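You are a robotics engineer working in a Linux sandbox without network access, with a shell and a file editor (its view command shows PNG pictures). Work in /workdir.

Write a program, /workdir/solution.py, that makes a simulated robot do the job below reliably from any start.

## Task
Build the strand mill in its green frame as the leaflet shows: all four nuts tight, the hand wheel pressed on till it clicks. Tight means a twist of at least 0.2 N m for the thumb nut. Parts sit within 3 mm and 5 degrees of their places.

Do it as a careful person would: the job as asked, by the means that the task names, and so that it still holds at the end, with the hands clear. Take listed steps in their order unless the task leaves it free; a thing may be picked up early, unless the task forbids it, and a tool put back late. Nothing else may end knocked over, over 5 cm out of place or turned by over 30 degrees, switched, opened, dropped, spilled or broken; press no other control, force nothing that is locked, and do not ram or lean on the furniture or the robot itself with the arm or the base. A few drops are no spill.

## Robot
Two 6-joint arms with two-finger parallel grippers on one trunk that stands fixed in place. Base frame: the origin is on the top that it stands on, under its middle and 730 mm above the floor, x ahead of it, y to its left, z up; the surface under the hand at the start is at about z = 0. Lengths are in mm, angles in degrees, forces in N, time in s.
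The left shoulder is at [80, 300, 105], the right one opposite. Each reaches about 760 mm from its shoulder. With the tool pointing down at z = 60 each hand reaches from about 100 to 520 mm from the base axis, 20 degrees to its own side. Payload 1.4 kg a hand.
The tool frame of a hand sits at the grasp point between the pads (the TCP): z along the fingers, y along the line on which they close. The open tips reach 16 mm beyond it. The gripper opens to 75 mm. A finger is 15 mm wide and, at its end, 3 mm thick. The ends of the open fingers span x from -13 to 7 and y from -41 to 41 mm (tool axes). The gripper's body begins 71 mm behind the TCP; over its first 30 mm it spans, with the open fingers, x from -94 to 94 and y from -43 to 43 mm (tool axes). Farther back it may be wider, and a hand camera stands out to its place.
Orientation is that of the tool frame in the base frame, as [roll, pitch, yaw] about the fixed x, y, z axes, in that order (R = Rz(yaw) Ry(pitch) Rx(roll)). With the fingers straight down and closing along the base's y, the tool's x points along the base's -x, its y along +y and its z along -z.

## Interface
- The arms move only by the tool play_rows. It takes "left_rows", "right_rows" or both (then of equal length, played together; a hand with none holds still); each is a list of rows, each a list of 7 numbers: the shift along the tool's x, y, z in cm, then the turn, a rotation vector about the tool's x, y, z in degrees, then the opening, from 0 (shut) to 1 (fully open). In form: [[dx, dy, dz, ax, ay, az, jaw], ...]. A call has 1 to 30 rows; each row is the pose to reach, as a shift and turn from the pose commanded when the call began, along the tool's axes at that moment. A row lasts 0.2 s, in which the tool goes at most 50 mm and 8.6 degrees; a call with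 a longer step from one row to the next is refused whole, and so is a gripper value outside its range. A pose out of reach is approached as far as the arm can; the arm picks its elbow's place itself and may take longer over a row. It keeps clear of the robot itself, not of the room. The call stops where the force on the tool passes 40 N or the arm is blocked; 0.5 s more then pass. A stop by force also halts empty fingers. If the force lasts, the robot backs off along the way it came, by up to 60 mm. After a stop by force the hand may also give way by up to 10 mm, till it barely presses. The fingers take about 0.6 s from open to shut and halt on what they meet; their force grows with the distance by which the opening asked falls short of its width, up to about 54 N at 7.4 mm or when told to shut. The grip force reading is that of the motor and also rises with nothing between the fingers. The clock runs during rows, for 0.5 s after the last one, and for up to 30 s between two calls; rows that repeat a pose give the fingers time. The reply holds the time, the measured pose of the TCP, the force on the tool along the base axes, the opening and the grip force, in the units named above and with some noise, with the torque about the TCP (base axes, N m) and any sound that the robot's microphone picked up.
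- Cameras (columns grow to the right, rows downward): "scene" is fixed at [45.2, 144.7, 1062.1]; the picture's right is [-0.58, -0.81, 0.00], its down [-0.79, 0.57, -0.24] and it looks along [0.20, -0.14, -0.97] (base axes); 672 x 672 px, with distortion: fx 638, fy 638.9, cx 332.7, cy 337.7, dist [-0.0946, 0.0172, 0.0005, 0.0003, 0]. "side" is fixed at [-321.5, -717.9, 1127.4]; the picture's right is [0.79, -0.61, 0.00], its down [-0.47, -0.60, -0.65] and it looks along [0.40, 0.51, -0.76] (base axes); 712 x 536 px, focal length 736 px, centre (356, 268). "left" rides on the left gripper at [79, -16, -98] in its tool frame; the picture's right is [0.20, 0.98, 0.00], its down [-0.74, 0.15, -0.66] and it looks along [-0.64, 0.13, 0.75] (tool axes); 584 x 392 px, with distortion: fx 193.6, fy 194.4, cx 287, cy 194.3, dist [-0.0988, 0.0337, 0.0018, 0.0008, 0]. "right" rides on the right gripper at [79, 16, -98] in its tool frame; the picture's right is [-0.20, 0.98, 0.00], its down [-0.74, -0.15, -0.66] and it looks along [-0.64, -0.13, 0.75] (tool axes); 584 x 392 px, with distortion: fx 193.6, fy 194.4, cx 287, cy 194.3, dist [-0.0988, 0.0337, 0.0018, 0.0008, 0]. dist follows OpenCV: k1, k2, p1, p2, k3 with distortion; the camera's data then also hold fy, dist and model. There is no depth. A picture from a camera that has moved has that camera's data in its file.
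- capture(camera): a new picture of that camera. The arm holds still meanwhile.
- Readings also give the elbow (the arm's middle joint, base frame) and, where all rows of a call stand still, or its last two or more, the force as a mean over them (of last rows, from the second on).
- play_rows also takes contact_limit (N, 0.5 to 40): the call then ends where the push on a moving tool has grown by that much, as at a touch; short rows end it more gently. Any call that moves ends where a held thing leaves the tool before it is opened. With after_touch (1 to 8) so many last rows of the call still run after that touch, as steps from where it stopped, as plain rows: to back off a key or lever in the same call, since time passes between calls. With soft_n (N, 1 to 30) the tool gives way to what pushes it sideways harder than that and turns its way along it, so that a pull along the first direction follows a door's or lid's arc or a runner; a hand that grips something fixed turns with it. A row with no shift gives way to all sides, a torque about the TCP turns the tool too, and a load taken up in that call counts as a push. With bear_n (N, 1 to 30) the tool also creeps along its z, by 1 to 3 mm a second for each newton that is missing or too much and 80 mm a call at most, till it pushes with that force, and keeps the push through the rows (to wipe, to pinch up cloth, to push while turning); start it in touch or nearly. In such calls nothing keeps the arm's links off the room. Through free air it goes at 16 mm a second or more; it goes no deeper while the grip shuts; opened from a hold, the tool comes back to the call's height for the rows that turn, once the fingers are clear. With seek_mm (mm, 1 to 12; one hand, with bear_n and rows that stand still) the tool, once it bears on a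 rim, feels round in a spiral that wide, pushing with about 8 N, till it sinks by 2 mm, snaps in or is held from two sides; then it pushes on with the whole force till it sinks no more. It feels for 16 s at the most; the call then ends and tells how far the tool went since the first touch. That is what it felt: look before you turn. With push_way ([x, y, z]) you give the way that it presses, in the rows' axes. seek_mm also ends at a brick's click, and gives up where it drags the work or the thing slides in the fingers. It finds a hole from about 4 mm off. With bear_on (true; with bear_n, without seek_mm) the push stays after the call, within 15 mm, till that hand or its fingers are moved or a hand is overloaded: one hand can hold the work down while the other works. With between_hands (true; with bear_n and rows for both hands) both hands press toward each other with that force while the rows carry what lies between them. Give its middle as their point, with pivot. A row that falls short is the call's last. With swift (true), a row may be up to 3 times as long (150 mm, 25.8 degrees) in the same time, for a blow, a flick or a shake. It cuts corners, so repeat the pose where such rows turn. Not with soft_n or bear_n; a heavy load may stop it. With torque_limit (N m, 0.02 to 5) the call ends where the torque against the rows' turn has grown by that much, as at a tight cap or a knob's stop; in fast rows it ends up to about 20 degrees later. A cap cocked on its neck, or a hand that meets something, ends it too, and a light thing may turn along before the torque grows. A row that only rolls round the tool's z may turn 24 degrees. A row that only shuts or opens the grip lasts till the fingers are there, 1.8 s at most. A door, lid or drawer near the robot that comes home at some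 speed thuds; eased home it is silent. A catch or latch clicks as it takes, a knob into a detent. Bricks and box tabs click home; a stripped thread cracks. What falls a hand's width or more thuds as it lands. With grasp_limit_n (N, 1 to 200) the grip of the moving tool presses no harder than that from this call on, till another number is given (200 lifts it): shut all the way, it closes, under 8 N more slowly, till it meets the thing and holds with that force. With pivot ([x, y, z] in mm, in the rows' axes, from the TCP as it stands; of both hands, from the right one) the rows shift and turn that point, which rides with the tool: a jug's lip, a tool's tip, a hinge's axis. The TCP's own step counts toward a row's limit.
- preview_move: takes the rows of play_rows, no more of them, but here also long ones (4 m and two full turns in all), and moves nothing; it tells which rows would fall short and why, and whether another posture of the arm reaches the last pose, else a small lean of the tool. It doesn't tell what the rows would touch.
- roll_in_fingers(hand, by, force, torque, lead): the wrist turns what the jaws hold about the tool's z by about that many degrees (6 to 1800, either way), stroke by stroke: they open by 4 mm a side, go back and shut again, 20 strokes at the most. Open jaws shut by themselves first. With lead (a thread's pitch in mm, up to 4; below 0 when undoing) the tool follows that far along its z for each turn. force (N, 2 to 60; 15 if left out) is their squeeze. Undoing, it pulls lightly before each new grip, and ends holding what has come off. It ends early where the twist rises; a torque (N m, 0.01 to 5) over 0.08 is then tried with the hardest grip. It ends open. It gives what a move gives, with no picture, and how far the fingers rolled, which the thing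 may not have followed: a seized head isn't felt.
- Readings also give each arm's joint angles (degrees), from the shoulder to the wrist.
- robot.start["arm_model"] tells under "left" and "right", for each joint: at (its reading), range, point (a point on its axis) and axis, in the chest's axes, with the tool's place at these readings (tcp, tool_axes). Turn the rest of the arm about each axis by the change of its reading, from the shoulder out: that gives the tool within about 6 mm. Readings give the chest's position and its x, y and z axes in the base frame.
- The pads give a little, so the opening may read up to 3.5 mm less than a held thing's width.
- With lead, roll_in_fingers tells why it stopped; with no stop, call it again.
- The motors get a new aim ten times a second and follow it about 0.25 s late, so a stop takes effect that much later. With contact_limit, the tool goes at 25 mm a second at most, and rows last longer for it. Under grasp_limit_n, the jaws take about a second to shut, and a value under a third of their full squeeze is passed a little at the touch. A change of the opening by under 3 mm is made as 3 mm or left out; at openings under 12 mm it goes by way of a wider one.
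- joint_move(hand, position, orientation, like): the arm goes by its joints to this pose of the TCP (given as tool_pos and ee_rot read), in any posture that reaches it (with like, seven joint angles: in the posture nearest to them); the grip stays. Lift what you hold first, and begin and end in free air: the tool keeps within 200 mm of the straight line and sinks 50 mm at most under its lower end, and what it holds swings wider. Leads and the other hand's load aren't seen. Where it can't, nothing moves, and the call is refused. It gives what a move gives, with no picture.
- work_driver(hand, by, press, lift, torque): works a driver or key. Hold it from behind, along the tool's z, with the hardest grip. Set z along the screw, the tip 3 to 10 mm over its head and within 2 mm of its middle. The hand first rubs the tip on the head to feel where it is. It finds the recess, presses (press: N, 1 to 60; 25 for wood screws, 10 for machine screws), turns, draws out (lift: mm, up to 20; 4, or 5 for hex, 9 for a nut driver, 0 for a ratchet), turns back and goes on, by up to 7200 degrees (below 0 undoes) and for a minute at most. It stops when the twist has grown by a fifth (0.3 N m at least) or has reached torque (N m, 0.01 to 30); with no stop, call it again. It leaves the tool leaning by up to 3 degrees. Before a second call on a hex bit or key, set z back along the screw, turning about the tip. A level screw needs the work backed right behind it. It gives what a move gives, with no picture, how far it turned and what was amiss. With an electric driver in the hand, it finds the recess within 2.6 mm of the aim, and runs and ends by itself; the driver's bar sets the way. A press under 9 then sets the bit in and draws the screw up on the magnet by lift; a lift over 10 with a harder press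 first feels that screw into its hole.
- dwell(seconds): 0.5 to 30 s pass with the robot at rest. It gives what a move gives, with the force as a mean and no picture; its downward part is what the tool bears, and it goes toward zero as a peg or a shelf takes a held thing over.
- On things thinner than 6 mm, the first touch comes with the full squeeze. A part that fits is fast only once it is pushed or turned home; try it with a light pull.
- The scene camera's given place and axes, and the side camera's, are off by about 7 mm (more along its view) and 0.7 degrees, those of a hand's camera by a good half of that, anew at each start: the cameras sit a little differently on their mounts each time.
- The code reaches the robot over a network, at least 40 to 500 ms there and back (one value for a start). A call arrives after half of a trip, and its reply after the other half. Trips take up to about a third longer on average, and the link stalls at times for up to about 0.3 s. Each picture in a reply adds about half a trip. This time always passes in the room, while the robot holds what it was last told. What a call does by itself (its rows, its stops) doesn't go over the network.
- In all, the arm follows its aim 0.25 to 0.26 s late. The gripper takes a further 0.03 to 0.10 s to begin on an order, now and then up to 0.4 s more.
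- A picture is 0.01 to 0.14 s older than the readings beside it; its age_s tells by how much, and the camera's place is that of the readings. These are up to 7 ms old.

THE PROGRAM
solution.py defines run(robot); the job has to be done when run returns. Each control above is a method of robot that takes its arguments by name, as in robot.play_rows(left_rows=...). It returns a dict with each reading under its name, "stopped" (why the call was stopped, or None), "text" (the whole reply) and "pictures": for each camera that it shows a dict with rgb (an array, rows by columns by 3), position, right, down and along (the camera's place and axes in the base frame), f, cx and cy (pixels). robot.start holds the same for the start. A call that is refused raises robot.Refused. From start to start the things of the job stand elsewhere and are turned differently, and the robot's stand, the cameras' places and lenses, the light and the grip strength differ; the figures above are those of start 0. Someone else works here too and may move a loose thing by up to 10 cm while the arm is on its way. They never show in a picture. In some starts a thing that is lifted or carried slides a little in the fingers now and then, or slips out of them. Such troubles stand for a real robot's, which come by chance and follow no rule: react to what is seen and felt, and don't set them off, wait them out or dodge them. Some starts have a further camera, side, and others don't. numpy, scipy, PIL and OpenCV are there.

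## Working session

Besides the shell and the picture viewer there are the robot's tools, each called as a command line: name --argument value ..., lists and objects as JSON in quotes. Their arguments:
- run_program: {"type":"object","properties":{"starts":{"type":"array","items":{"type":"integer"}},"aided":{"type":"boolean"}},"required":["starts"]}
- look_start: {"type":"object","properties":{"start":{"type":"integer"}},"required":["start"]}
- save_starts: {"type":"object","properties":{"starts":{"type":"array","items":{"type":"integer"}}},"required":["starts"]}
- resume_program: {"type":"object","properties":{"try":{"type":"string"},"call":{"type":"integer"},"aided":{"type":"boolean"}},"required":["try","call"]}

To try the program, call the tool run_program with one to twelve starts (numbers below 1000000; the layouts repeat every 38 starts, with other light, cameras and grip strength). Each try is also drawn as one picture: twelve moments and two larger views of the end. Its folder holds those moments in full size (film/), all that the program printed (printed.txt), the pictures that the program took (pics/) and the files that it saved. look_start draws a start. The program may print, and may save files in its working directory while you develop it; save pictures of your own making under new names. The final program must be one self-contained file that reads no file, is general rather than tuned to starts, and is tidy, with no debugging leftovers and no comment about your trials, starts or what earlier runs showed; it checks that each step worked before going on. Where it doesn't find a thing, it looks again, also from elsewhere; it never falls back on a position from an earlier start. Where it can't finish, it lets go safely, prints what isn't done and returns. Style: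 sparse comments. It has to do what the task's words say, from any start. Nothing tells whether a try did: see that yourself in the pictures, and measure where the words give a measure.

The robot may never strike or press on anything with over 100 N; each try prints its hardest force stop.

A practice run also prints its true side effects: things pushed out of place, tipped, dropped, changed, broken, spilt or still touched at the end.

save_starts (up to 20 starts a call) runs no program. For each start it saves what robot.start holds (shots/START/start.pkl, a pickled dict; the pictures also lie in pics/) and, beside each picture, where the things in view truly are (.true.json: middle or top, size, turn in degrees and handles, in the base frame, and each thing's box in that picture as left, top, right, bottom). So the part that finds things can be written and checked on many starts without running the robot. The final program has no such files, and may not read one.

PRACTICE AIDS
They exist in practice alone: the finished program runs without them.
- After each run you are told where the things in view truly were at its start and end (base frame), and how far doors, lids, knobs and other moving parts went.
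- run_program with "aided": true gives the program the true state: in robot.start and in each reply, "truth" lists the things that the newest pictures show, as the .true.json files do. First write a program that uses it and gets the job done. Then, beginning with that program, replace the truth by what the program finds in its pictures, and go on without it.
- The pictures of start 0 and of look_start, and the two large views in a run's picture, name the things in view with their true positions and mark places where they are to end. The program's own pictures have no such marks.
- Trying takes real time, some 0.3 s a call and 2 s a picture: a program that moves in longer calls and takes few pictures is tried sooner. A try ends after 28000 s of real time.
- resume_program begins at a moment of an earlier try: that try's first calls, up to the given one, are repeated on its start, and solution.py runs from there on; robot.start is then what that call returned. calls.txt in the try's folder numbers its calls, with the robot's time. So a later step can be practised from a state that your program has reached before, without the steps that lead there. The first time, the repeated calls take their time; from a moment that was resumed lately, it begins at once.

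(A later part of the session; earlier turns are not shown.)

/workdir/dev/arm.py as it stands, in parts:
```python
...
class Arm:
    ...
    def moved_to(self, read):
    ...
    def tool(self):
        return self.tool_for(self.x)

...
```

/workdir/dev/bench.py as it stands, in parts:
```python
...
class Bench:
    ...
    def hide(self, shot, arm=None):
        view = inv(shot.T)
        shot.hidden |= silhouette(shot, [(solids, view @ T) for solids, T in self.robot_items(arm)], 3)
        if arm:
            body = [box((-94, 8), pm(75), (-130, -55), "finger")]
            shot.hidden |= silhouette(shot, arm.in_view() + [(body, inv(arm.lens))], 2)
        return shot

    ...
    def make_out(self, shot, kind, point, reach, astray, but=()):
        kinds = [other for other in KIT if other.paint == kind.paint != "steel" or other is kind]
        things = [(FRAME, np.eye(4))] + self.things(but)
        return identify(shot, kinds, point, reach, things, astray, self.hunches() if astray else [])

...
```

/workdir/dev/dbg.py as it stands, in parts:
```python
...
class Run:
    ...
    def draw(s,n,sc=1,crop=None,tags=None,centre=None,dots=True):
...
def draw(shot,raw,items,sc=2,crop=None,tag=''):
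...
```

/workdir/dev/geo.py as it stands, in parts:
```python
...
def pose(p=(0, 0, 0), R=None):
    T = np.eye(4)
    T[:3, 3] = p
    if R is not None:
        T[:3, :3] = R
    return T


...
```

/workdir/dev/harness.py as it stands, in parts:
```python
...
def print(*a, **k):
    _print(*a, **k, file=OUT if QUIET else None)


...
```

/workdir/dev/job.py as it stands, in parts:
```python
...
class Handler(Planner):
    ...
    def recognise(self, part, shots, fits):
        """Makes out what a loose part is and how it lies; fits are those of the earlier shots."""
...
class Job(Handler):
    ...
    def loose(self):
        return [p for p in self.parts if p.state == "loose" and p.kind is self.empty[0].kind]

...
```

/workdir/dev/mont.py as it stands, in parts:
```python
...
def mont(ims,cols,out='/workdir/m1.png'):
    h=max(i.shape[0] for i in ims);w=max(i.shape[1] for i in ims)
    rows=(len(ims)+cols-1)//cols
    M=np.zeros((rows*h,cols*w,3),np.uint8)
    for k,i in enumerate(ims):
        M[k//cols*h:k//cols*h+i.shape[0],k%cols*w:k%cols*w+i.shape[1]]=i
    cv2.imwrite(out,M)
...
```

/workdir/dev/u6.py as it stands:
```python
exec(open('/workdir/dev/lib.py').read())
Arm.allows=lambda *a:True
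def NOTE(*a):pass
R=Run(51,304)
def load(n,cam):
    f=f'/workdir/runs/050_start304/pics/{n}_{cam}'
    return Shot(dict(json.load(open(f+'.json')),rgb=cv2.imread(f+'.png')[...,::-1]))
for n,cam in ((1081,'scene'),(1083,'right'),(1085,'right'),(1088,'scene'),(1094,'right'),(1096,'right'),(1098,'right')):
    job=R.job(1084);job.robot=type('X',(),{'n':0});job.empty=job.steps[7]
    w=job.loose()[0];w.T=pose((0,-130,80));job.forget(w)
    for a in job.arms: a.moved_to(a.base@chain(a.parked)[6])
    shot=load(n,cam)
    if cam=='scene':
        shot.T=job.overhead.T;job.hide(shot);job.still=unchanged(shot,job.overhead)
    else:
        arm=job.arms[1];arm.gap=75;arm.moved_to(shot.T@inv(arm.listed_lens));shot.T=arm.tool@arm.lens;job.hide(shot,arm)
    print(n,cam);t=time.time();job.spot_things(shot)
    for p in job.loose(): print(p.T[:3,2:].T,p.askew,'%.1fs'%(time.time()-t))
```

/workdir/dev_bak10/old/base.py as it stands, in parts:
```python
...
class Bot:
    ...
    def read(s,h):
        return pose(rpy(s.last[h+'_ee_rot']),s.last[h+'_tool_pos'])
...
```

```bash
cd /workdir/dev; cat > u7.py <<'E'
exec(open('/workdir/dev/u6.py').read().split('for n,cam in')[0])
job=R.job(1084);job.robot=type('X',(),{'n':0});job.empty=job.steps[7]
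w=job.loose()[0];w.T=pose((-2.4,-168,24.5));w.astray=True;w.sure=False
shots=[];fits=[];ims=[]
for n in (1083,1094,1098):
    shot=load(n,'right');arm=job.arms[1];arm.gap=75;arm.moved_to(shot.T@inv(arm.listed_lens));shot.T=arm.tool@arm.lens;job.hide(shot,arm)
    fs=job.make_out(shot,WHEEL,w.T[:3,3],22,True,[w])
    for f in fs: print(n,f.askew,f.place[:3,3],f.place[:3,2],'s%.2f n%.0f m%.0f odds%.2f'%(f.score,f.count,f.merit,f.odds))
    raw=cv2.imread(f'/workdir/runs/050_start304/pics/{n}_right.png')[...,::-1]
    for f in fs[:4]: ims.append(draw(shot,raw,[(f.outline,f.T)],4,380,'%.0f'%f.merit))
    shots.append(shot);print(job.recognise(w,shots,fits),w.T[:3,2:].T)
mont(ims,4)
E
python3 u7.py; sed -n 110,290p see.py
```

```text
1083 False [  -2.42 -171.01   24.5 ] [0. 0. 1.] s0.33 n59 m38 odds1.00
1083 False [  -4.86 -171.75   24.93] [-0.72 -0.03  0.69] s0.39 n73 m18 odds0.36
1083 True [  -1.36 -169.9    21.52] [ 0.12 -0.07 -0.99] s0.30 n58 m18 odds0.52
1083 True [  -1.52 -169.75   21.5 ] [-0.13  0.08  0.99] s0.33 n58 m13 odds0.34
1083 True [  -1.64 -170.77   19.4 ] [-0.69 -0.53  0.5 ] s0.40 n67 m10 odds0.21
1083 True [  -0.54 -170.37   18.49] [-0.23 -0.54  0.81] s0.41 n65 m10 odds0.21
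1083 False [  -5.74 -173.34   27.  ] [0.3  0.95 0.  ] s0.21 n45 m9 odds0.45
1083 False [   3.93 -166.11    7.5 ] [ 0.  0. -1.] s0.19 n27 m9 odds0.85
  recognise 0 [('hand ', '0.33/38', '1.0'), ('hand ', '0.33/22', '1.0'), ('hand ', '0.39/18', '0.7')]
False [[   0.     0.     1. ]
 [  -2.4 -168.    24.5]]
1094 False [  -1.95 -168.92   24.5 ] [0. 0. 1.] s0.38 n51 m35 odds1.00
1094 True [  -0.62 -169.23   18.04] [ 0.05  0.08 -1.  ] s0.43 n60 m20 odds0.47
1094 False [   1.01 -170.71    7.5 ] [ 0. -0. -1.] s0.31 n43 m16 odds0.61
1094 False [  -2.15 -168.31   24.93] [-0.43  0.58  0.69] s0.28 n40 m13 odds0.58
1094 True [  -0.55 -169.26   17.99] [-0.04 -0.08  1.  ] s0.39 n49 m11 odds0.34
1094 True [  -0.74 -168.85   19.46] [-0.21  0.5   0.84] s0.38 n53 m8 odds0.21
1094 True [  -2.41 -169.06   23.12] [ 0.97  0.11 -0.22] s0.19 n29 m2 odds0.21
1094 False [  -2.24 -167.69   27.  ] [ 0.77 -0.64  0.  ] s0.13 n22 m2 odds0.80
  recognise 0 [('hand ', '0.38/35 0.33/38', '1.0'), ('hand ', '0.33/38 0.36/27', '1.0'), ('hand ', '0.38/22 0.33/23', '1.0')]
True [[   0.      0.      1.  ]
 [  -1.95 -168.92   24.5 ]]
1098 True [  -0.55 -170.97   19.62] [ 0.06 -0.07 -1.  ] s0.28 n45 m13 odds0.52
1098 False [  -2.65 -178.03   27.  ] [-0.08 -1.    0.  ] s0.23 n33 m12 odds0.80
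1098 False [  -2.23 -173.73   24.5 ] [0. 0. 1.] s0.20 n30 m12 odds1.00
1098 False [  -2.89 -179.58   24.93] [ 0.21 -0.69  0.69] s0.23 n35 m10 odds0.59
1098 True [   0.44 -169.88   16.91] [-0.46 -0.    0.89] s0.37 n54 m8 odds0.21
1098 True [  -0.74 -171.41   21.2 ] [-0.11  0.01  0.99] s0.25 n36 m6 odds0.34
1098 True [  -0.89 -173.17   21.44] [-0.02  0.99 -0.14] s0.25 n46 m5 odds0.21
1098 False [   2.8  -163.63    7.5 ] [ 0.  0. -1.] s0.15 n20 m2 odds0.37
  recognise 0 [('hand ', '0.20/12 0.33/38 0.39/37', '1.0'), ('hand ', '0.38/35 0.33/38 0.21/12', '1.0'), ('hand ', '0.33/38 0.36/27 0.20/12', '1.0')]
True [[   0.      0.      1.  ]
 [  -2.23 -173.73   24.5 ]]
                k = near[closer]
                depth[k], normal[k], paint[k] = t[closer], n[closer] @ T[:3, :3].T, PAINTS.index(solid.paint)
    return depth, normal, paint


class Outline:
    """Points along the edges of one item of a scene that a shot should show."""

    def __init__(self, shot, scene, index, spacing=2.5):
        solids, T = scene[index]
        eye = inv(T)[:3, 3]
        parts = [(s, s.bevel, 1) for s in solids] + [(c, 0.0, -1) for s in solids for c in s.cuts]
        a, b, n, m = np.concatenate([s.edges for s, _, _ in parts]).transpose(1, 0, 2)
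        bevel, sign = np.concatenate([[(r, g)] * len(s.edges) for s, r, g in parts]).T
        facing_n, facing_m = ((eye - a) * n).sum(1) > 0, ((eye - a) * m).sum(1) > 0
        rim, sharp = facing_n != facing_m, (n * m).sum(1) < 0.8
        wanted = np.where(sign > 0, rim | sharp & facing_n, sharp)
        length = norm(b - a, axis=1) * shot.focal[0] / np.maximum(norm((a + b) / 2 - eye, axis=1), 30)
        count = np.ceil(length / spacing).astype(int) * wanted
        e = np.repeat(np.arange(len(a)), count)
        share = (np.arange(len(e)) - (np.cumsum(count) - count)[e] + 0.5) / count[e]
        p, along = a[e] + (b - a)[e] * share[:, None], unit(b - a)[e]
        seen = shot.shows(shot.pixels(carry(T, p))) & (carry(T, p)[:, 2] > 12)
        e, p, along = e[seen], p[seen], along[seen]
        across = unit(np.cross(along, p - eye))
        across *= np.where((across * (n + m)[e]).sum(1) < 0, -1, 1)[:, None]
        far = norm(p - eye, axis=1)
        pixel = (far / shot.focal[0])[:, None]
        rays = np.concatenate([unit(carry(T, p + across * d)) for d in (-0.003, 0.003, -2 * pixel, 2 * pixel)])
        depth, normal, paint = (x.reshape(4, len(p), *x.shape[1:]) for x in cast(scene, rays))
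        depth = np.minimum(depth, 1e4)
        real = (np.abs(depth[:2].min(0) - far) < 0.5) & (
            (np.abs(depth[0] - depth[1]) > 1) | ((normal[0] * normal[1]).sum(1) < 0.8) | (paint[0] != paint[1]))
        real &= (paint[0] == paint[2]) & (paint[1] == paint[3])
        inset = bevel[e] * rim[e] * sharp[e] * (np.abs((across * n[e]).sum(1)) + np.abs((across * m[e]).sum(1)) - 1)
        self.points = (p - across * np.maximum(inset, 0)[:, None])[real]
        self.along, self.across, self.paints = along[real], across[real], paint[:2, real].T
        self.weight = np.minimum(1, length[e] / count[e] / spacing * 1.3)[real]

    def match(self, shot, T, reach):
        """Looks across each point, so many pixels either way, for the edge in the picture."""
        uv = shot.pixels(carry(T, self.points))
        tangent = unit(shot.pixels(carry(T, self.points + 0.05 * self.along)) - uv)
        normal = tangent[:, ::-1] * (1, -1)
        normal *= np.sign(((shot.pixels(carry(T, self.points + 0.05 * self.across)) - uv) * normal).sum(1))[:, None]
        steps = np.arange(-2 * reach - 4, 2 * reach + 5) / 2
        line = uv[:, None] + steps[:, None] * normal[:, None]
        strip = sum(shot.colours(line + k * tangent[:, None]) for k in (-0.8, 0, 0.8)) / 3
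        light = strip ** 2.2
        slope = norm(light[:, 4:-2] - light[:, 2:-4], axis=2)
        like = likeness(strip)
        rows = np.arange(len(uv))
        sides = []
        for side, part in enumerate((np.s_[:-8], np.s_[8:])):
            own, other = self.paints[:, side], self.paints[:, 1 - side]
            sides.append(np.where((own >= 0)[:, None], like[rows, part, own], 1 - 0.7 * like[rows, part, other]))
        left, mid, right = slope[:, :-2], slope[:, 1:-1], slope[:, 2:]
        contrast = norm(strip[:, 5:-3] - strip[:, 3:-5], axis=2) / (0.25 + strip[:, 4:-4].mean(2))
        score = ((mid >= left) & (mid > right)) * np.sqrt(contrast) * sides[0] * sides[1]
        score *= np.exp(-(steps[4:-4] / reach) ** 2) * shot.shows(line[:, 4:-4])
        k = score.argmax(1)
        left, mid, right = left[rows, k], mid[rows, k], right[rows, k]
        curve = np.minimum(left - 2 * mid + right, -1e-6)
        offset = steps[4:-4][k] + np.clip(0.25 * (left - right) / curve, -0.25, 0.25)
        self.found, self.normal = uv + offset[:, None] * normal, normal
        fitting = (sides[0] * sides[1])[rows, k]
        bare = (self.paints.min(1) < 0) & (self.paints.max(1) == PAINTS.index("steel"))
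        fitting = np.where(bare, np.minimum(1, 2.5 * fitting), fitting)
        self.trust = ramp(contrast[rows, k], 0.04, np.where(bare, 0.17, 0.25)) * fitting * (score[rows, k] > 0)
        self.trust *= self.weight * np.where(self.paints[:, 0] == self.paints[:, 1], 0.3, 1)

    def miss(self, shot, T):
        return ((shot.pixels(carry(T, self.points)) - self.found) * self.normal).sum(1)

    def slopes(self, shot, T):
        """How the misses change with a twist of the item."""
        p = carry(T, self.points)
        uv = shot.pixels(p)
        grad = np.stack([((shot.pixels(p + 0.01 * d) - uv) * self.normal).sum(1) / 0.01 for d in T[:3, :3].T], 1)
        return np.c_[grad, np.radians(np.cross(self.points, grad))]


def adjoint(T):
    """Maps a twist in T's axes to the axes that T is given in."""
    R = T[:3, :3]
    return np.block([[R, np.radians(np.cross(T[:3, 3], R.T).T)], [np.zeros((3, 3)), R]])


def spread(mm, degrees):
    return np.diag(np.r_[np.ones(3) * mm, np.ones(3) * degrees])


class Fit:
    """Lays one item of a scene onto the edges of a shot; doubt's columns are the twists that it may take."""

    def __init__(self, shot, scene, index, doubt, reaches=(4, 2, 2), mean=None):
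        scene = list(scene)
        solids, T = scene[index]
        mean = T if mean is None else mean
        z = np.linalg.lstsq(doubt, untwist(inv(mean) @ T), rcond=None)[0]
        self.info, self.score, self.count, self.agree = np.zeros((6, 6)), 0.0, 0.0, 0.0
        for reach in reaches:
            scene[index] = solids, T
            edge = Outline(shot, scene, index, max(2.5, reach / 2) if len(solids) > 8 else 1.5)
            self.outline = edge  #D
            if len(edge.points) < 8:
                break
            edge.match(shot, T, reach)
            for scale in np.array([1, 0.6, 0.35, 0.25]) * reach:
                miss, J = edge.miss(shot, T), edge.slopes(shot, T)
                weight = edge.trust / (1 + (miss / scale) ** 2) ** 2 / (0.3 * reach) ** 2
                self.info = J.T @ (J * weight[:, None])
                z -= np.linalg.solve(doubt.T @ self.info @ doubt + np.eye(len(z)), doubt.T @ J.T @ (weight * miss) + z)
                T = mean @ twist(doubt @ z)
            self.count = (edge.trust * np.exp(-(edge.miss(shot, T) / 0.7) ** 2)).sum()
            self.agree = self.count / (edge.trust.sum() + 3)
            self.score = self.count / (edge.weight * np.where(edge.paints[:, 0] == edge.paints[:, 1], 0.1, 1)).sum()
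        self.T, self.surprise = T, norm(z)


def outline_of(shot, solid, T):
    """A solid's silhouette as a polygon in eighths of a pixel."""
    p = carry(T, solid.points)
    if p[:, 2].max() < 10:
        return None
    if solid.radius > 0.12 * p[:, 2].min():
        p = carry(T, np.linspace(solid.edges[:, 0], solid.edges[:, 1], 5).reshape(-1, 3))
    return cv2.convexHull((shot.pixels(p[p[:, 2] > 5]) * 8).astype(np.int32))


def silhouette(shot, scene, grow=0):
    mask = np.zeros(shot.hidden.shape, np.uint8)
    for solids, T in scene:
        for polygon in (outline_of(shot, solid, T) for solid in solids):
            if polygon is not None:
                cv2.fillConvexPoly(mask, polygon, 1, shift=3)
    return cv2.dilate(mask, np.ones((2 * grow + 1,) * 2, np.uint8)) > 0


def cover(shot, solids, T, reach):
    """Turns a pose about the lens till the solids cover their paints (bare steel: their edges) best.
    Gives the gain, the share met and the pose."""
    back_first = sorted(solids, key=lambda s: carry(T, s.middle)[2] - s.middle[2], reverse=True)
    drawn = [(s, outline_of(shot, s, T)) for s in back_first]
    if T[2, 3] < 25 or any(polygon is None for _, polygon in drawn):
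        return 0.0, 0.0, T
    corners = np.vstack([polygon for _, polygon in drawn])[:, 0] // 8
    lo, hi = np.maximum(corners.min(0) - 5, 0), np.minimum(corners.max(0) + 6, shot.size)
    if (hi - lo).min() < 8:
        return 0.0, 0.0, T
    labels = np.zeros((hi - lo)[::-1], np.uint8)
    for solid, polygon in drawn:
        cv2.fillConvexPoly(labels, (polygon - lo * 8).astype(np.int32), PAINTS.index(solid.paint) + 1, shift=3)
    around = cv2.dilate(labels, np.ones((9, 9), np.uint8)) > cv2.dilate(labels, np.ones((3, 3), np.uint8)) * 16
    start, stop = np.maximum(lo - reach, 0), np.minimum(hi + reach, shot.size)
    window = np.s_[start[1]:stop[1], start[0]:stop[0]]
    gain, area, seen = 0.0, 1, ~shot.hidden[window]
    paints = {s.paint for s in solids} - {"steel"}
    for paint in paints:
        inside = labels == PAINTS.index(paint) + 1
        mask = shot.masks[paint][window]
        gain += cv2.matchTemplate((2 * mask - 1) * seen, inside.astype(np.float32), cv2.TM_CCORR)
        gain -= cv2.matchTemplate(mask * seen, around.astype(np.float32), cv2.TM_CCORR) / 2
        area += inside.sum()
    if not paints:
        for cut in solids[0].cuts:
            cv2.fillConvexPoly(labels, (outline_of(shot, cut, T) - lo * 8).astype(np.int32), 0, shift=3)
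        inside = labels > 0
        edges = edge_field(1 + 0.2 * inside)
        grey = cv2.matchTemplate(shot.masks["steel"][window], np.float32(inside), cv2.TM_CCORR) / (inside.sum() + 1)
        gain = cv2.matchTemplate(shot.edges[window] * seen[..., None], edges, cv2.TM_CCORR) * ramp(grey, 0.2, 0.7)
        area += (edges ** 2).sum()
    _, best, _, at = cv2.minMaxLoc(gain)
    old, new = shot.rays([(lo + hi) / 2, (lo + hi) / 2 + start + at - lo])
    return best, best / area, pose(R=rot(np.degrees(np.cross(old, new)))) @ T
```

View /workdir/m1.png

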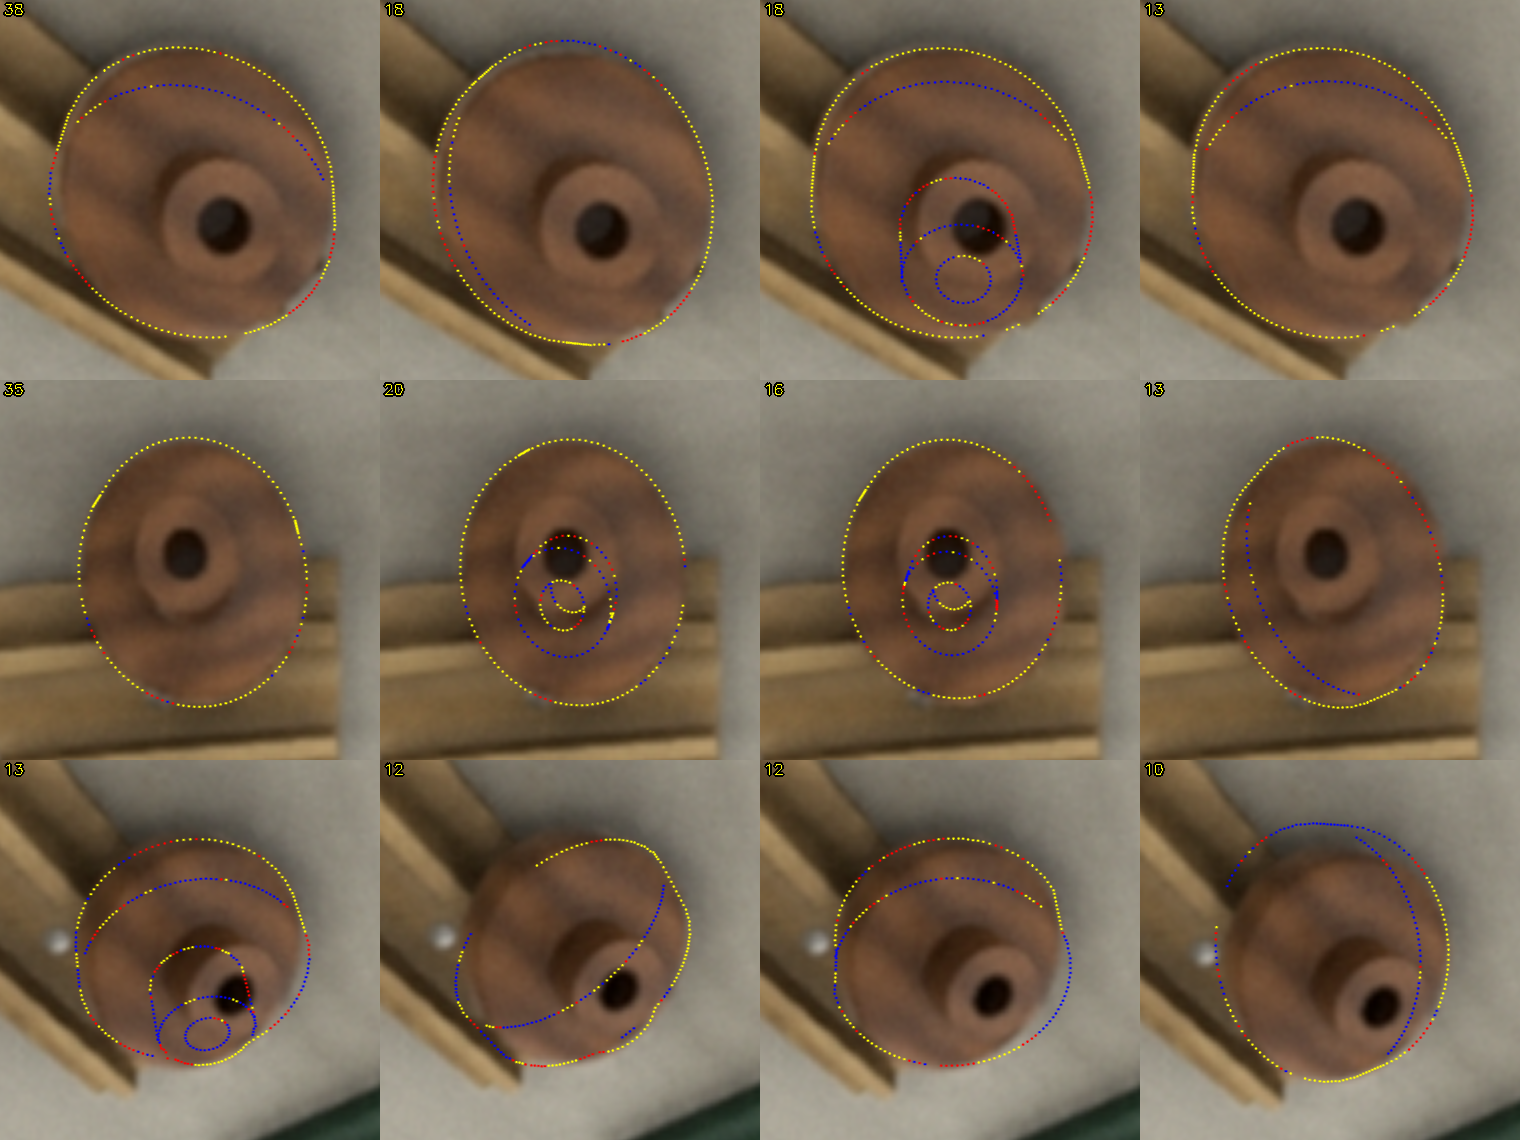

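```bash
cd /workdir/dev; ls; wc -l geo.py see.py parts.py chain.py room.py find.py arm.py bench.py plan.py job.py; cat /tmp/b.txt | tail -40; cat u7.py
```

```text
arm.py
ba2.pkl
ba2.py
bar.pkl
bench.py
bnd.pkl
build.py
c1.py
c2.py
c3.py
c4.py
c5.py
c6.py
c7.py
c8.py
cal.pkl
chain.py
ck.py
d1.py
d2.py
d3.py
d4.py
d5.py
dbg.py
e1.py
e2.py
e3.py
e4.py
e5.py
e6.py
e7.py
e8.py
e9.py
ed.py
f1.py
f2.py
fb.pkl
find.py
fing.pkl
fr.pkl
fr2.pkl
fr3.pkl
g1.py
geo.py
grip.pkl
h1.py
harness.py
job.py
k1.py
lib.py
mills.pkl
mont.py
n1.py
n10.py
n11.py
n12.py
n2.py
n3.py
n4.py
n5.py
n6.py
n7.py
n8.py
n9.py
o1.txt
o2.txt
old
p1.py
p2.py
p3.py
p4.py
p5.py
p6.py
p7.py
p7a.txt
p7b.txt
parts.py
plan.py
prev.pkl
prev2.pkl
q1.py
q2.py
q3.py
q4.py
room.py
rp.py
rv.py
s1.py
s2.py
s3.py
see.py
show.py
stats.pkl
t1.py
t2_.py
t_.py
t_tip.py
tr.py
u1.py
u2.py
u3.py
u4.py
u5.py
u6.py
u7.py
unused.py
v1.py
v2.py
w1.py
x1.py
x2.py
x3.py
x4.py
x5.py
x6.py
x7.py
   128 geo.py
   284 see.py
   121 parts.py
    96 chain.py
    74 room.py
   191 find.py
   270 arm.py
   416 bench.py
   271 plan.py
   562 job.py
  2413 total
5 clamp bar 0 0 l11>seat (0s)
5 clamp bar 1 90 l67>0~48 l11>seat (3s)
exec(open('/workdir/dev/u6.py').read().split('for n,cam in')[0])
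job=R.job(1084);job.robot=type('X',(),{'n':0});job.empty=job.steps[7]
w=job.loose()[0];w.T=pose((-2.4,-168,24.5));w.astray=True;w.sure=False
shots=[];fits=[];ims=[]
for n in (1083,1094,1098):
    shot=load(n,'right');arm=job.arms[1];arm.gap=75;arm.moved_to(shot.T@inv(arm.listed_lens));shot.T=arm.tool@arm.lens;job.hide(shot,arm)
    fs=job.make_out(shot,WHEEL,w.T[:3,3],22,True,[w])
    for f in fs: print(n,f.askew,f.place[:3,3],f.place[:3,2],'s%.2f n%.0f m%.0f odds%.2f'%(f.score,f.count,f.merit,f.odds))
    raw=cv2.imread(f'/workdir/runs/050_start304/pics/{n}_right.png')[...,::-1]
    for f in fs[:4]: ims.append(draw(shot,raw,[(f.outline,f.T)],4,380,'%.0f'%f.merit))
    shots.append(shot);print(job.recognise(w,shots,fits),w.T[:3,2:].T)
mont(ims,4)
```

```bash
cd /workdir/dev; cat find.py
```

```text
# ---------------------------------------------------------------- finding things that stand on the table

ASKEW = 14.0
SHEET_LEAN = pose(R=rot(EY * 28))
LEAFLET = [prism([(-6, 0), (195, 0), (195, 30), (150, 272), (136, 272)], -213, 213, "steel", axis=1)]


def placed(solids, T):
    return [Solid(carry(T, s.points), s.paint, s.bevel, placed(s.cuts, T)) for s in solids]


class Holder:
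    """A wooden holder with the parts that lie on it at first."""

    def __init__(self, solids, paint, height, parts, span):
        self.solids, self.paint, self.height, self.parts, self.span = solids, paint, height, parts, span
        self.full = solids + [s for kind, T in parts for s in placed(kind.solids, T)]


HOLDERS = (Holder(CRADLE, "red", 25, [(STEEL, pose((-32, 0, 25))), (RED, pose((32, 0, 25)))], 360),
           Holder(STAND, "blue", 55, [(GUIDE, pose((0, 0, 46)))], 180),
           Holder(RACK, "wood", 10, [(BAR, pose((0, y, 18))) for y in pm(29)], 180))


def blobs(shot, paint, z, least, most, allowed):
    """Middles, on the plane z, of patches of a paint that are between so many mm thick; the thickest first."""
    mask = ((shot.masks[paint] > 0.4) & ~shot.hidden).astype(np.uint8)
    mask = cv2.morphologyEx(mask, cv2.MORPH_CLOSE, np.ones((3, 3), np.uint8))
    depth = cv2.GaussianBlur(cv2.distanceTransform(mask, cv2.DIST_L2, 5), (0, 0), 1)
    rows, columns = np.nonzero((depth == cv2.dilate(depth, np.ones((7, 7)))) & (depth > 1.2))
    points = shot.on_plane(np.c_[columns, rows], z)
    thick = depth[rows, columns] * carry(inv(shot.T), points)[:, 2] / shot.focal[0]
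    out = []
    for k in np.argsort(-thick):
        if least < thick[k] < most and allowed(points[k]) and all(norm(points[k] - p) > 14 for p in out):
            out.append(points[k])
    return out


def table_doubt(T, mm=12, degrees=10, loose=1.0):
    """The twists of a thing that stands on the table, or that may be so much looser in its height and tilt."""
    upright = pose(R=T[:3, :3].T)
    return adjoint(upright) @ np.diag([mm, mm, min(2 * loose, 8), 0.5 * loose, 0.5 * loose, degrees])


def guesses(shot, solids, rest, point, yaws, reach, middle=(0, 0, 0)):
    """Level poses near the ray to a point, as (gain, share, pose), by how well they cover their paints."""
    view = inv(shot.T)
    point = shot.on_plane(shot.project(point), carry(rest, middle)[2])
    pixels = int(reach * shot.focal[0] / max(carry(view, point)[2], 40)) + 2
    for yaw in yaws:
        T = flat(*point[:2], 0, yaw) @ flat(-middle[0], -middle[1]) @ rest
        gain, share, moved = cover(shot, solids, view @ T, pixels)
        anchor = carry(T, middle)
        yield gain, share, shifted(T, shot.on_plane(shot.pixels(carry(moved, middle)), anchor[2]) - anchor)


def settle_on(shot, solids, T, reaches, others=(), loose=1.0):
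    """Fits a thing that stands level, or lies askew; the fit gets its pose and a merit."""
    fit = Fit(shot, [(solids, inv(shot.T) @ T)] + list(others), 0, table_doubt(T, loose=loose), reaches)
    fit.place, fit.askew = shot.T @ fit.T, loose == ASKEW
    if not fit.askew:
        spot = shot.on_plane(shot.pixels(fit.T[:3, 3]), T[2, 3])
        fit.place = pose(spot, rot(EZ * rotvec(fit.place @ inv(T))[2]) @ T[:3, :3])
    fit.share = cover(shot, solids, fit.T, 0)[1]
    fit.merit = fit.count * (1 - 0.12 / max(fit.score, 0.12)) * ramp(fit.share, 0, 0.15)
    return fit


def best_fit(shot, solids, rest, points, yaws, reach, tries=3, others=(), loose=1.0, middle=(0, 0, 0)):
    starts = []
    for _, share, T in sorted((g for p in points for g in guesses(shot, solids, rest, p, yaws, reach, middle)),
                              key=lambda g: -g[0]):
        if share > 0.05 and len(starts) < tries and all(
                norm(T[:3, 3] - S[:3, 3]) > 25 or 20 < norm(rotvec(T @ inv(S))) % 180 < 160 or yaws[-1] > 180
                and norm(rotvec(T @ inv(S))) > 20 for S in starts):
            starts.append(T)
    if solids is STEEL.solids:  # its bright stripe may pass for an edge
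        starts += [T @ pose(EX * x) for T in starts[:2] for x in pm(7)]
    near = starts and shot.focal[0] > 0.7 * norm(starts[0][:3, 3] - shot.T[:3, 3])
    reaches = (6, 4, 3, 2) if near or len(solids) > 2 else (3, 2, 2)
    fits = [settle_on(shot, solids, T, (8,) * (loose == ASKEW) + reaches, others, loose) for T in starts]
    return max(fits, key=lambda f: f.merit, default=None)


def leaflet_merit(shot, places):
    """The leaflet shows as three rows of four pictures with clear gutters; places are rows of x, y and heading."""
    marks = carry(SHEET_LEAN, [(0, y + dy, z + dz) for y in (-151, -50, 50, 151) for z in (36, 124, 212)
                               for dy, dz in ((0, 0), (-46, 5), (46, 5), (0, 45))])
    light = cv2.GaussianBlur(shot.rgb.mean(2), (0, 0), 1.5)
    paper = cv2.morphologyEx(light, cv2.MORPH_CLOSE, np.ones((51, 51), np.uint8))
    ink = cv2.GaussianBlur(np.clip(1 - light / (paper + 0.01), 0, 0.4), (0, 0), 2.5)
    out = []
    for part in np.array_split(places, len(places) // 2000 + 1):
        c, s = np.cos(np.radians(part[:, 2:])), np.sin(np.radians(part[:, 2:]))
        p = np.stack([part[:, :1] + c * marks[:, 0] - s * marks[:, 1], part[:, 1:2] + s * marks[:, 0] + c * marks[:, 1],
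                      marks[:, 2] + 0 * c], -1)
        uv = shot.project(p)
        column, row = np.clip(uv.round().astype(int), 0, shot.size - 1).transpose(2, 0, 1)
        seen = (shot.shows(uv) & ~shot.hidden[row, column]).reshape(len(p), 12, 4)
        dark = ink[row, column].reshape(len(p), 12, 4)
        gutter = (dark * seen)[..., 1:].sum(2) / np.maximum(seen[..., 1:].sum(2), 1)
        out.append((np.clip(dark[..., 0] - gutter - 0.08, -0.12, 0.12) * seen[..., 0] * (seen.sum(2) > 2)).sum(1))
    return np.concatenate(out)


def find_leaflet(shots):
    places = np.mgrid[70:330:12, -330:330:12, -28:29:7].reshape(3, -1).T.astype(float)
    places = places[np.argsort(-sum(leaflet_merit(shot, places) for shot in shots))[:20]]
    places = (places[:, None] + np.mgrid[-8:9:4, -8:9:4, -4:5:2].reshape(3, -1).T).reshape(-1, 3)
    merits = sum(leaflet_merit(shot, places) for shot in shots)
    x, y, yaw = places[merits.argmax()]
    return flat(x, y, 0, yaw), merits.max()


def find_holder(shot, holder, allowed):
    points = blobs(shot, holder.paint, holder.height, 2.5, 36, allowed)
    middle = next((s.middle for s in holder.full if s.paint == holder.paint and holder.paint != "wood"), np.zeros(3))
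    return best_fit(shot, holder.full, np.eye(4), points[:8], range(0, holder.span, 15), 35, middle=middle, loose=2)


# For each paint: the height and least and most thickness of its patches, and the paints that look like it.
PATCHES = {"brass": (13, 4, 22, ("wood", "brown")), "black": (12, 5, 22, ("steel",)),
           "brown": (25, 10, 36, ("wood", "brass")), "red": (15, 7, 22, ()), "blue": (5, 8, 28, ()),
           "steel": (8, 0, 0, PAINTS)}


def busy_spots(shot, z, allowed, count=14):
    """Places on the plane z with the most edges round them that nothing known accounts for."""
    busy = cv2.GaussianBlur(norm(shot.edges, axis=2) ** 3 * ~shot.hidden, (0, 0), 8)
    rows, columns = np.nonzero((busy == cv2.dilate(busy, np.ones((9, 9)))) & (busy > 0.04))
    out = []
    for point in shot.on_plane(np.c_[columns, rows], z)[np.argsort(-busy[rows, columns])]:
        if len(out) < count and allowed(point) and all(norm(point - p) > 30 for p in out):
            out.append(point)
    return out


def unchanged(shot, earlier):
    """Where two shots of a fixed camera both show the same, for some way round."""
    change = np.abs(cv2.GaussianBlur(shot.rgb - earlier.rgb, (0, 0), 1)).max(2) > 0.1
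    return cv2.dilate(np.uint8(change | shot.hidden | earlier.hidden), np.ones((13, 13), np.uint8)) == 0


def ribs(shot, T):
    """Evidence, for or against, of a groove in the upper face of a standing brass block, given in the camera."""
    eye, across = unit(inv(T)[:3, 3]), np.arange(-6.5, 7)
    points = np.array([(x, y, 13 * np.sign(eye[2])) for x in across for y in range(-4, 5, 2)])
    light = np.log(shot.colours(shot.pixels(carry(T, points)).reshape(-1, 5, 2)).mean((1, 2)) + 0.05)
    ripple = np.std(light - np.polyval(np.polyfit(across, light, 1), across))
    return np.clip(np.log(ripple / 0.058 + 0.01), -2, 2) * ramp(abs(eye[2]), 0.2, 0.5)


def weigh(shot, fit, kind, odds):
    fit.kind, fit.odds, fit.merit = kind, odds, fit.merit * odds
    if kind is BRASS and abs(fit.place[2, 2]) > 0.9:
        fit.merit *= np.exp(0.6 * min(0, ribs(shot, fit.T) * fit.place[2, 2]))
    return fit


def plausible(fit, astray):
    if fit.kind.paint == "steel":
        return fit.score > 0.17 and fit.share > 0.35
    return fit.score > {BRASS: 0.2, WHEEL: 0.35}.get(fit.kind, 0.42 if astray else 0.6) and fit.share > 0.12


def identify(shot, kinds, point, reach, things, tumbled=False, hunches=()):
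    """Fits of the part at a point among known things, the likeliest first."""
    fits, others = [], [(solids, inv(shot.T) @ T) for solids, T in things]
    room = Room([(solids, T, 0.0) for solids, T in things])
    nearest = min(hull(solids).distance(carry(inv(T), point)[None], 200) for solids, T in things)
    for kind in kinds:
        usual = 2 if kind is BRASS else 1
        ways = [(rest, 1.0, 1.0 if k < usual else 0.6 if kind is BAR else 0.85)
                for k, rest in enumerate(kind.rests) if tumbled or k < usual]
        if tumbled and nearest < kind.size + 5:
            ways += [(shifted(rest, EZ * 11), ASKEW, odds ** 3 * 0.85) for rest, _, odds in ways]
        for rest, loose, odds in ways:
            yaws = kind.yaws(rest, 15 if kind.size < 35 else 10)
            fit = best_fit(shot, kind.solids, rest, [point], yaws, reach, 4, others, loose)
            if fit:
                gap = room.distance(kind.solids, fit.place[None])[0]
                fits.append((kind, odds * (1 - 0.6 * tumbled * (ramp(gap, 3, 7) + ramp(gap, -1.5, -3))), fit))
        for T in (T for other, T in hunches if other is kind):
            if norm(np.cross(T[:3, 3] - shot.T[:3, 3], unit(point - shot.T[:3, 3]))) < reach + kind.size:
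                T = shot.T @ cover(shot, kind.solids, inv(shot.T) @ T, 8)[2]
                fits.append((kind, 0.95, settle_on(shot, kind.solids, T, (6, 4, 3, 2), others, ASKEW)))
    for kind, odds, fit in fits:
        weigh(shot, fit, kind, odds)
    return sorted((fit for _, _, fit in fits), key=lambda f: -f.merit)
```

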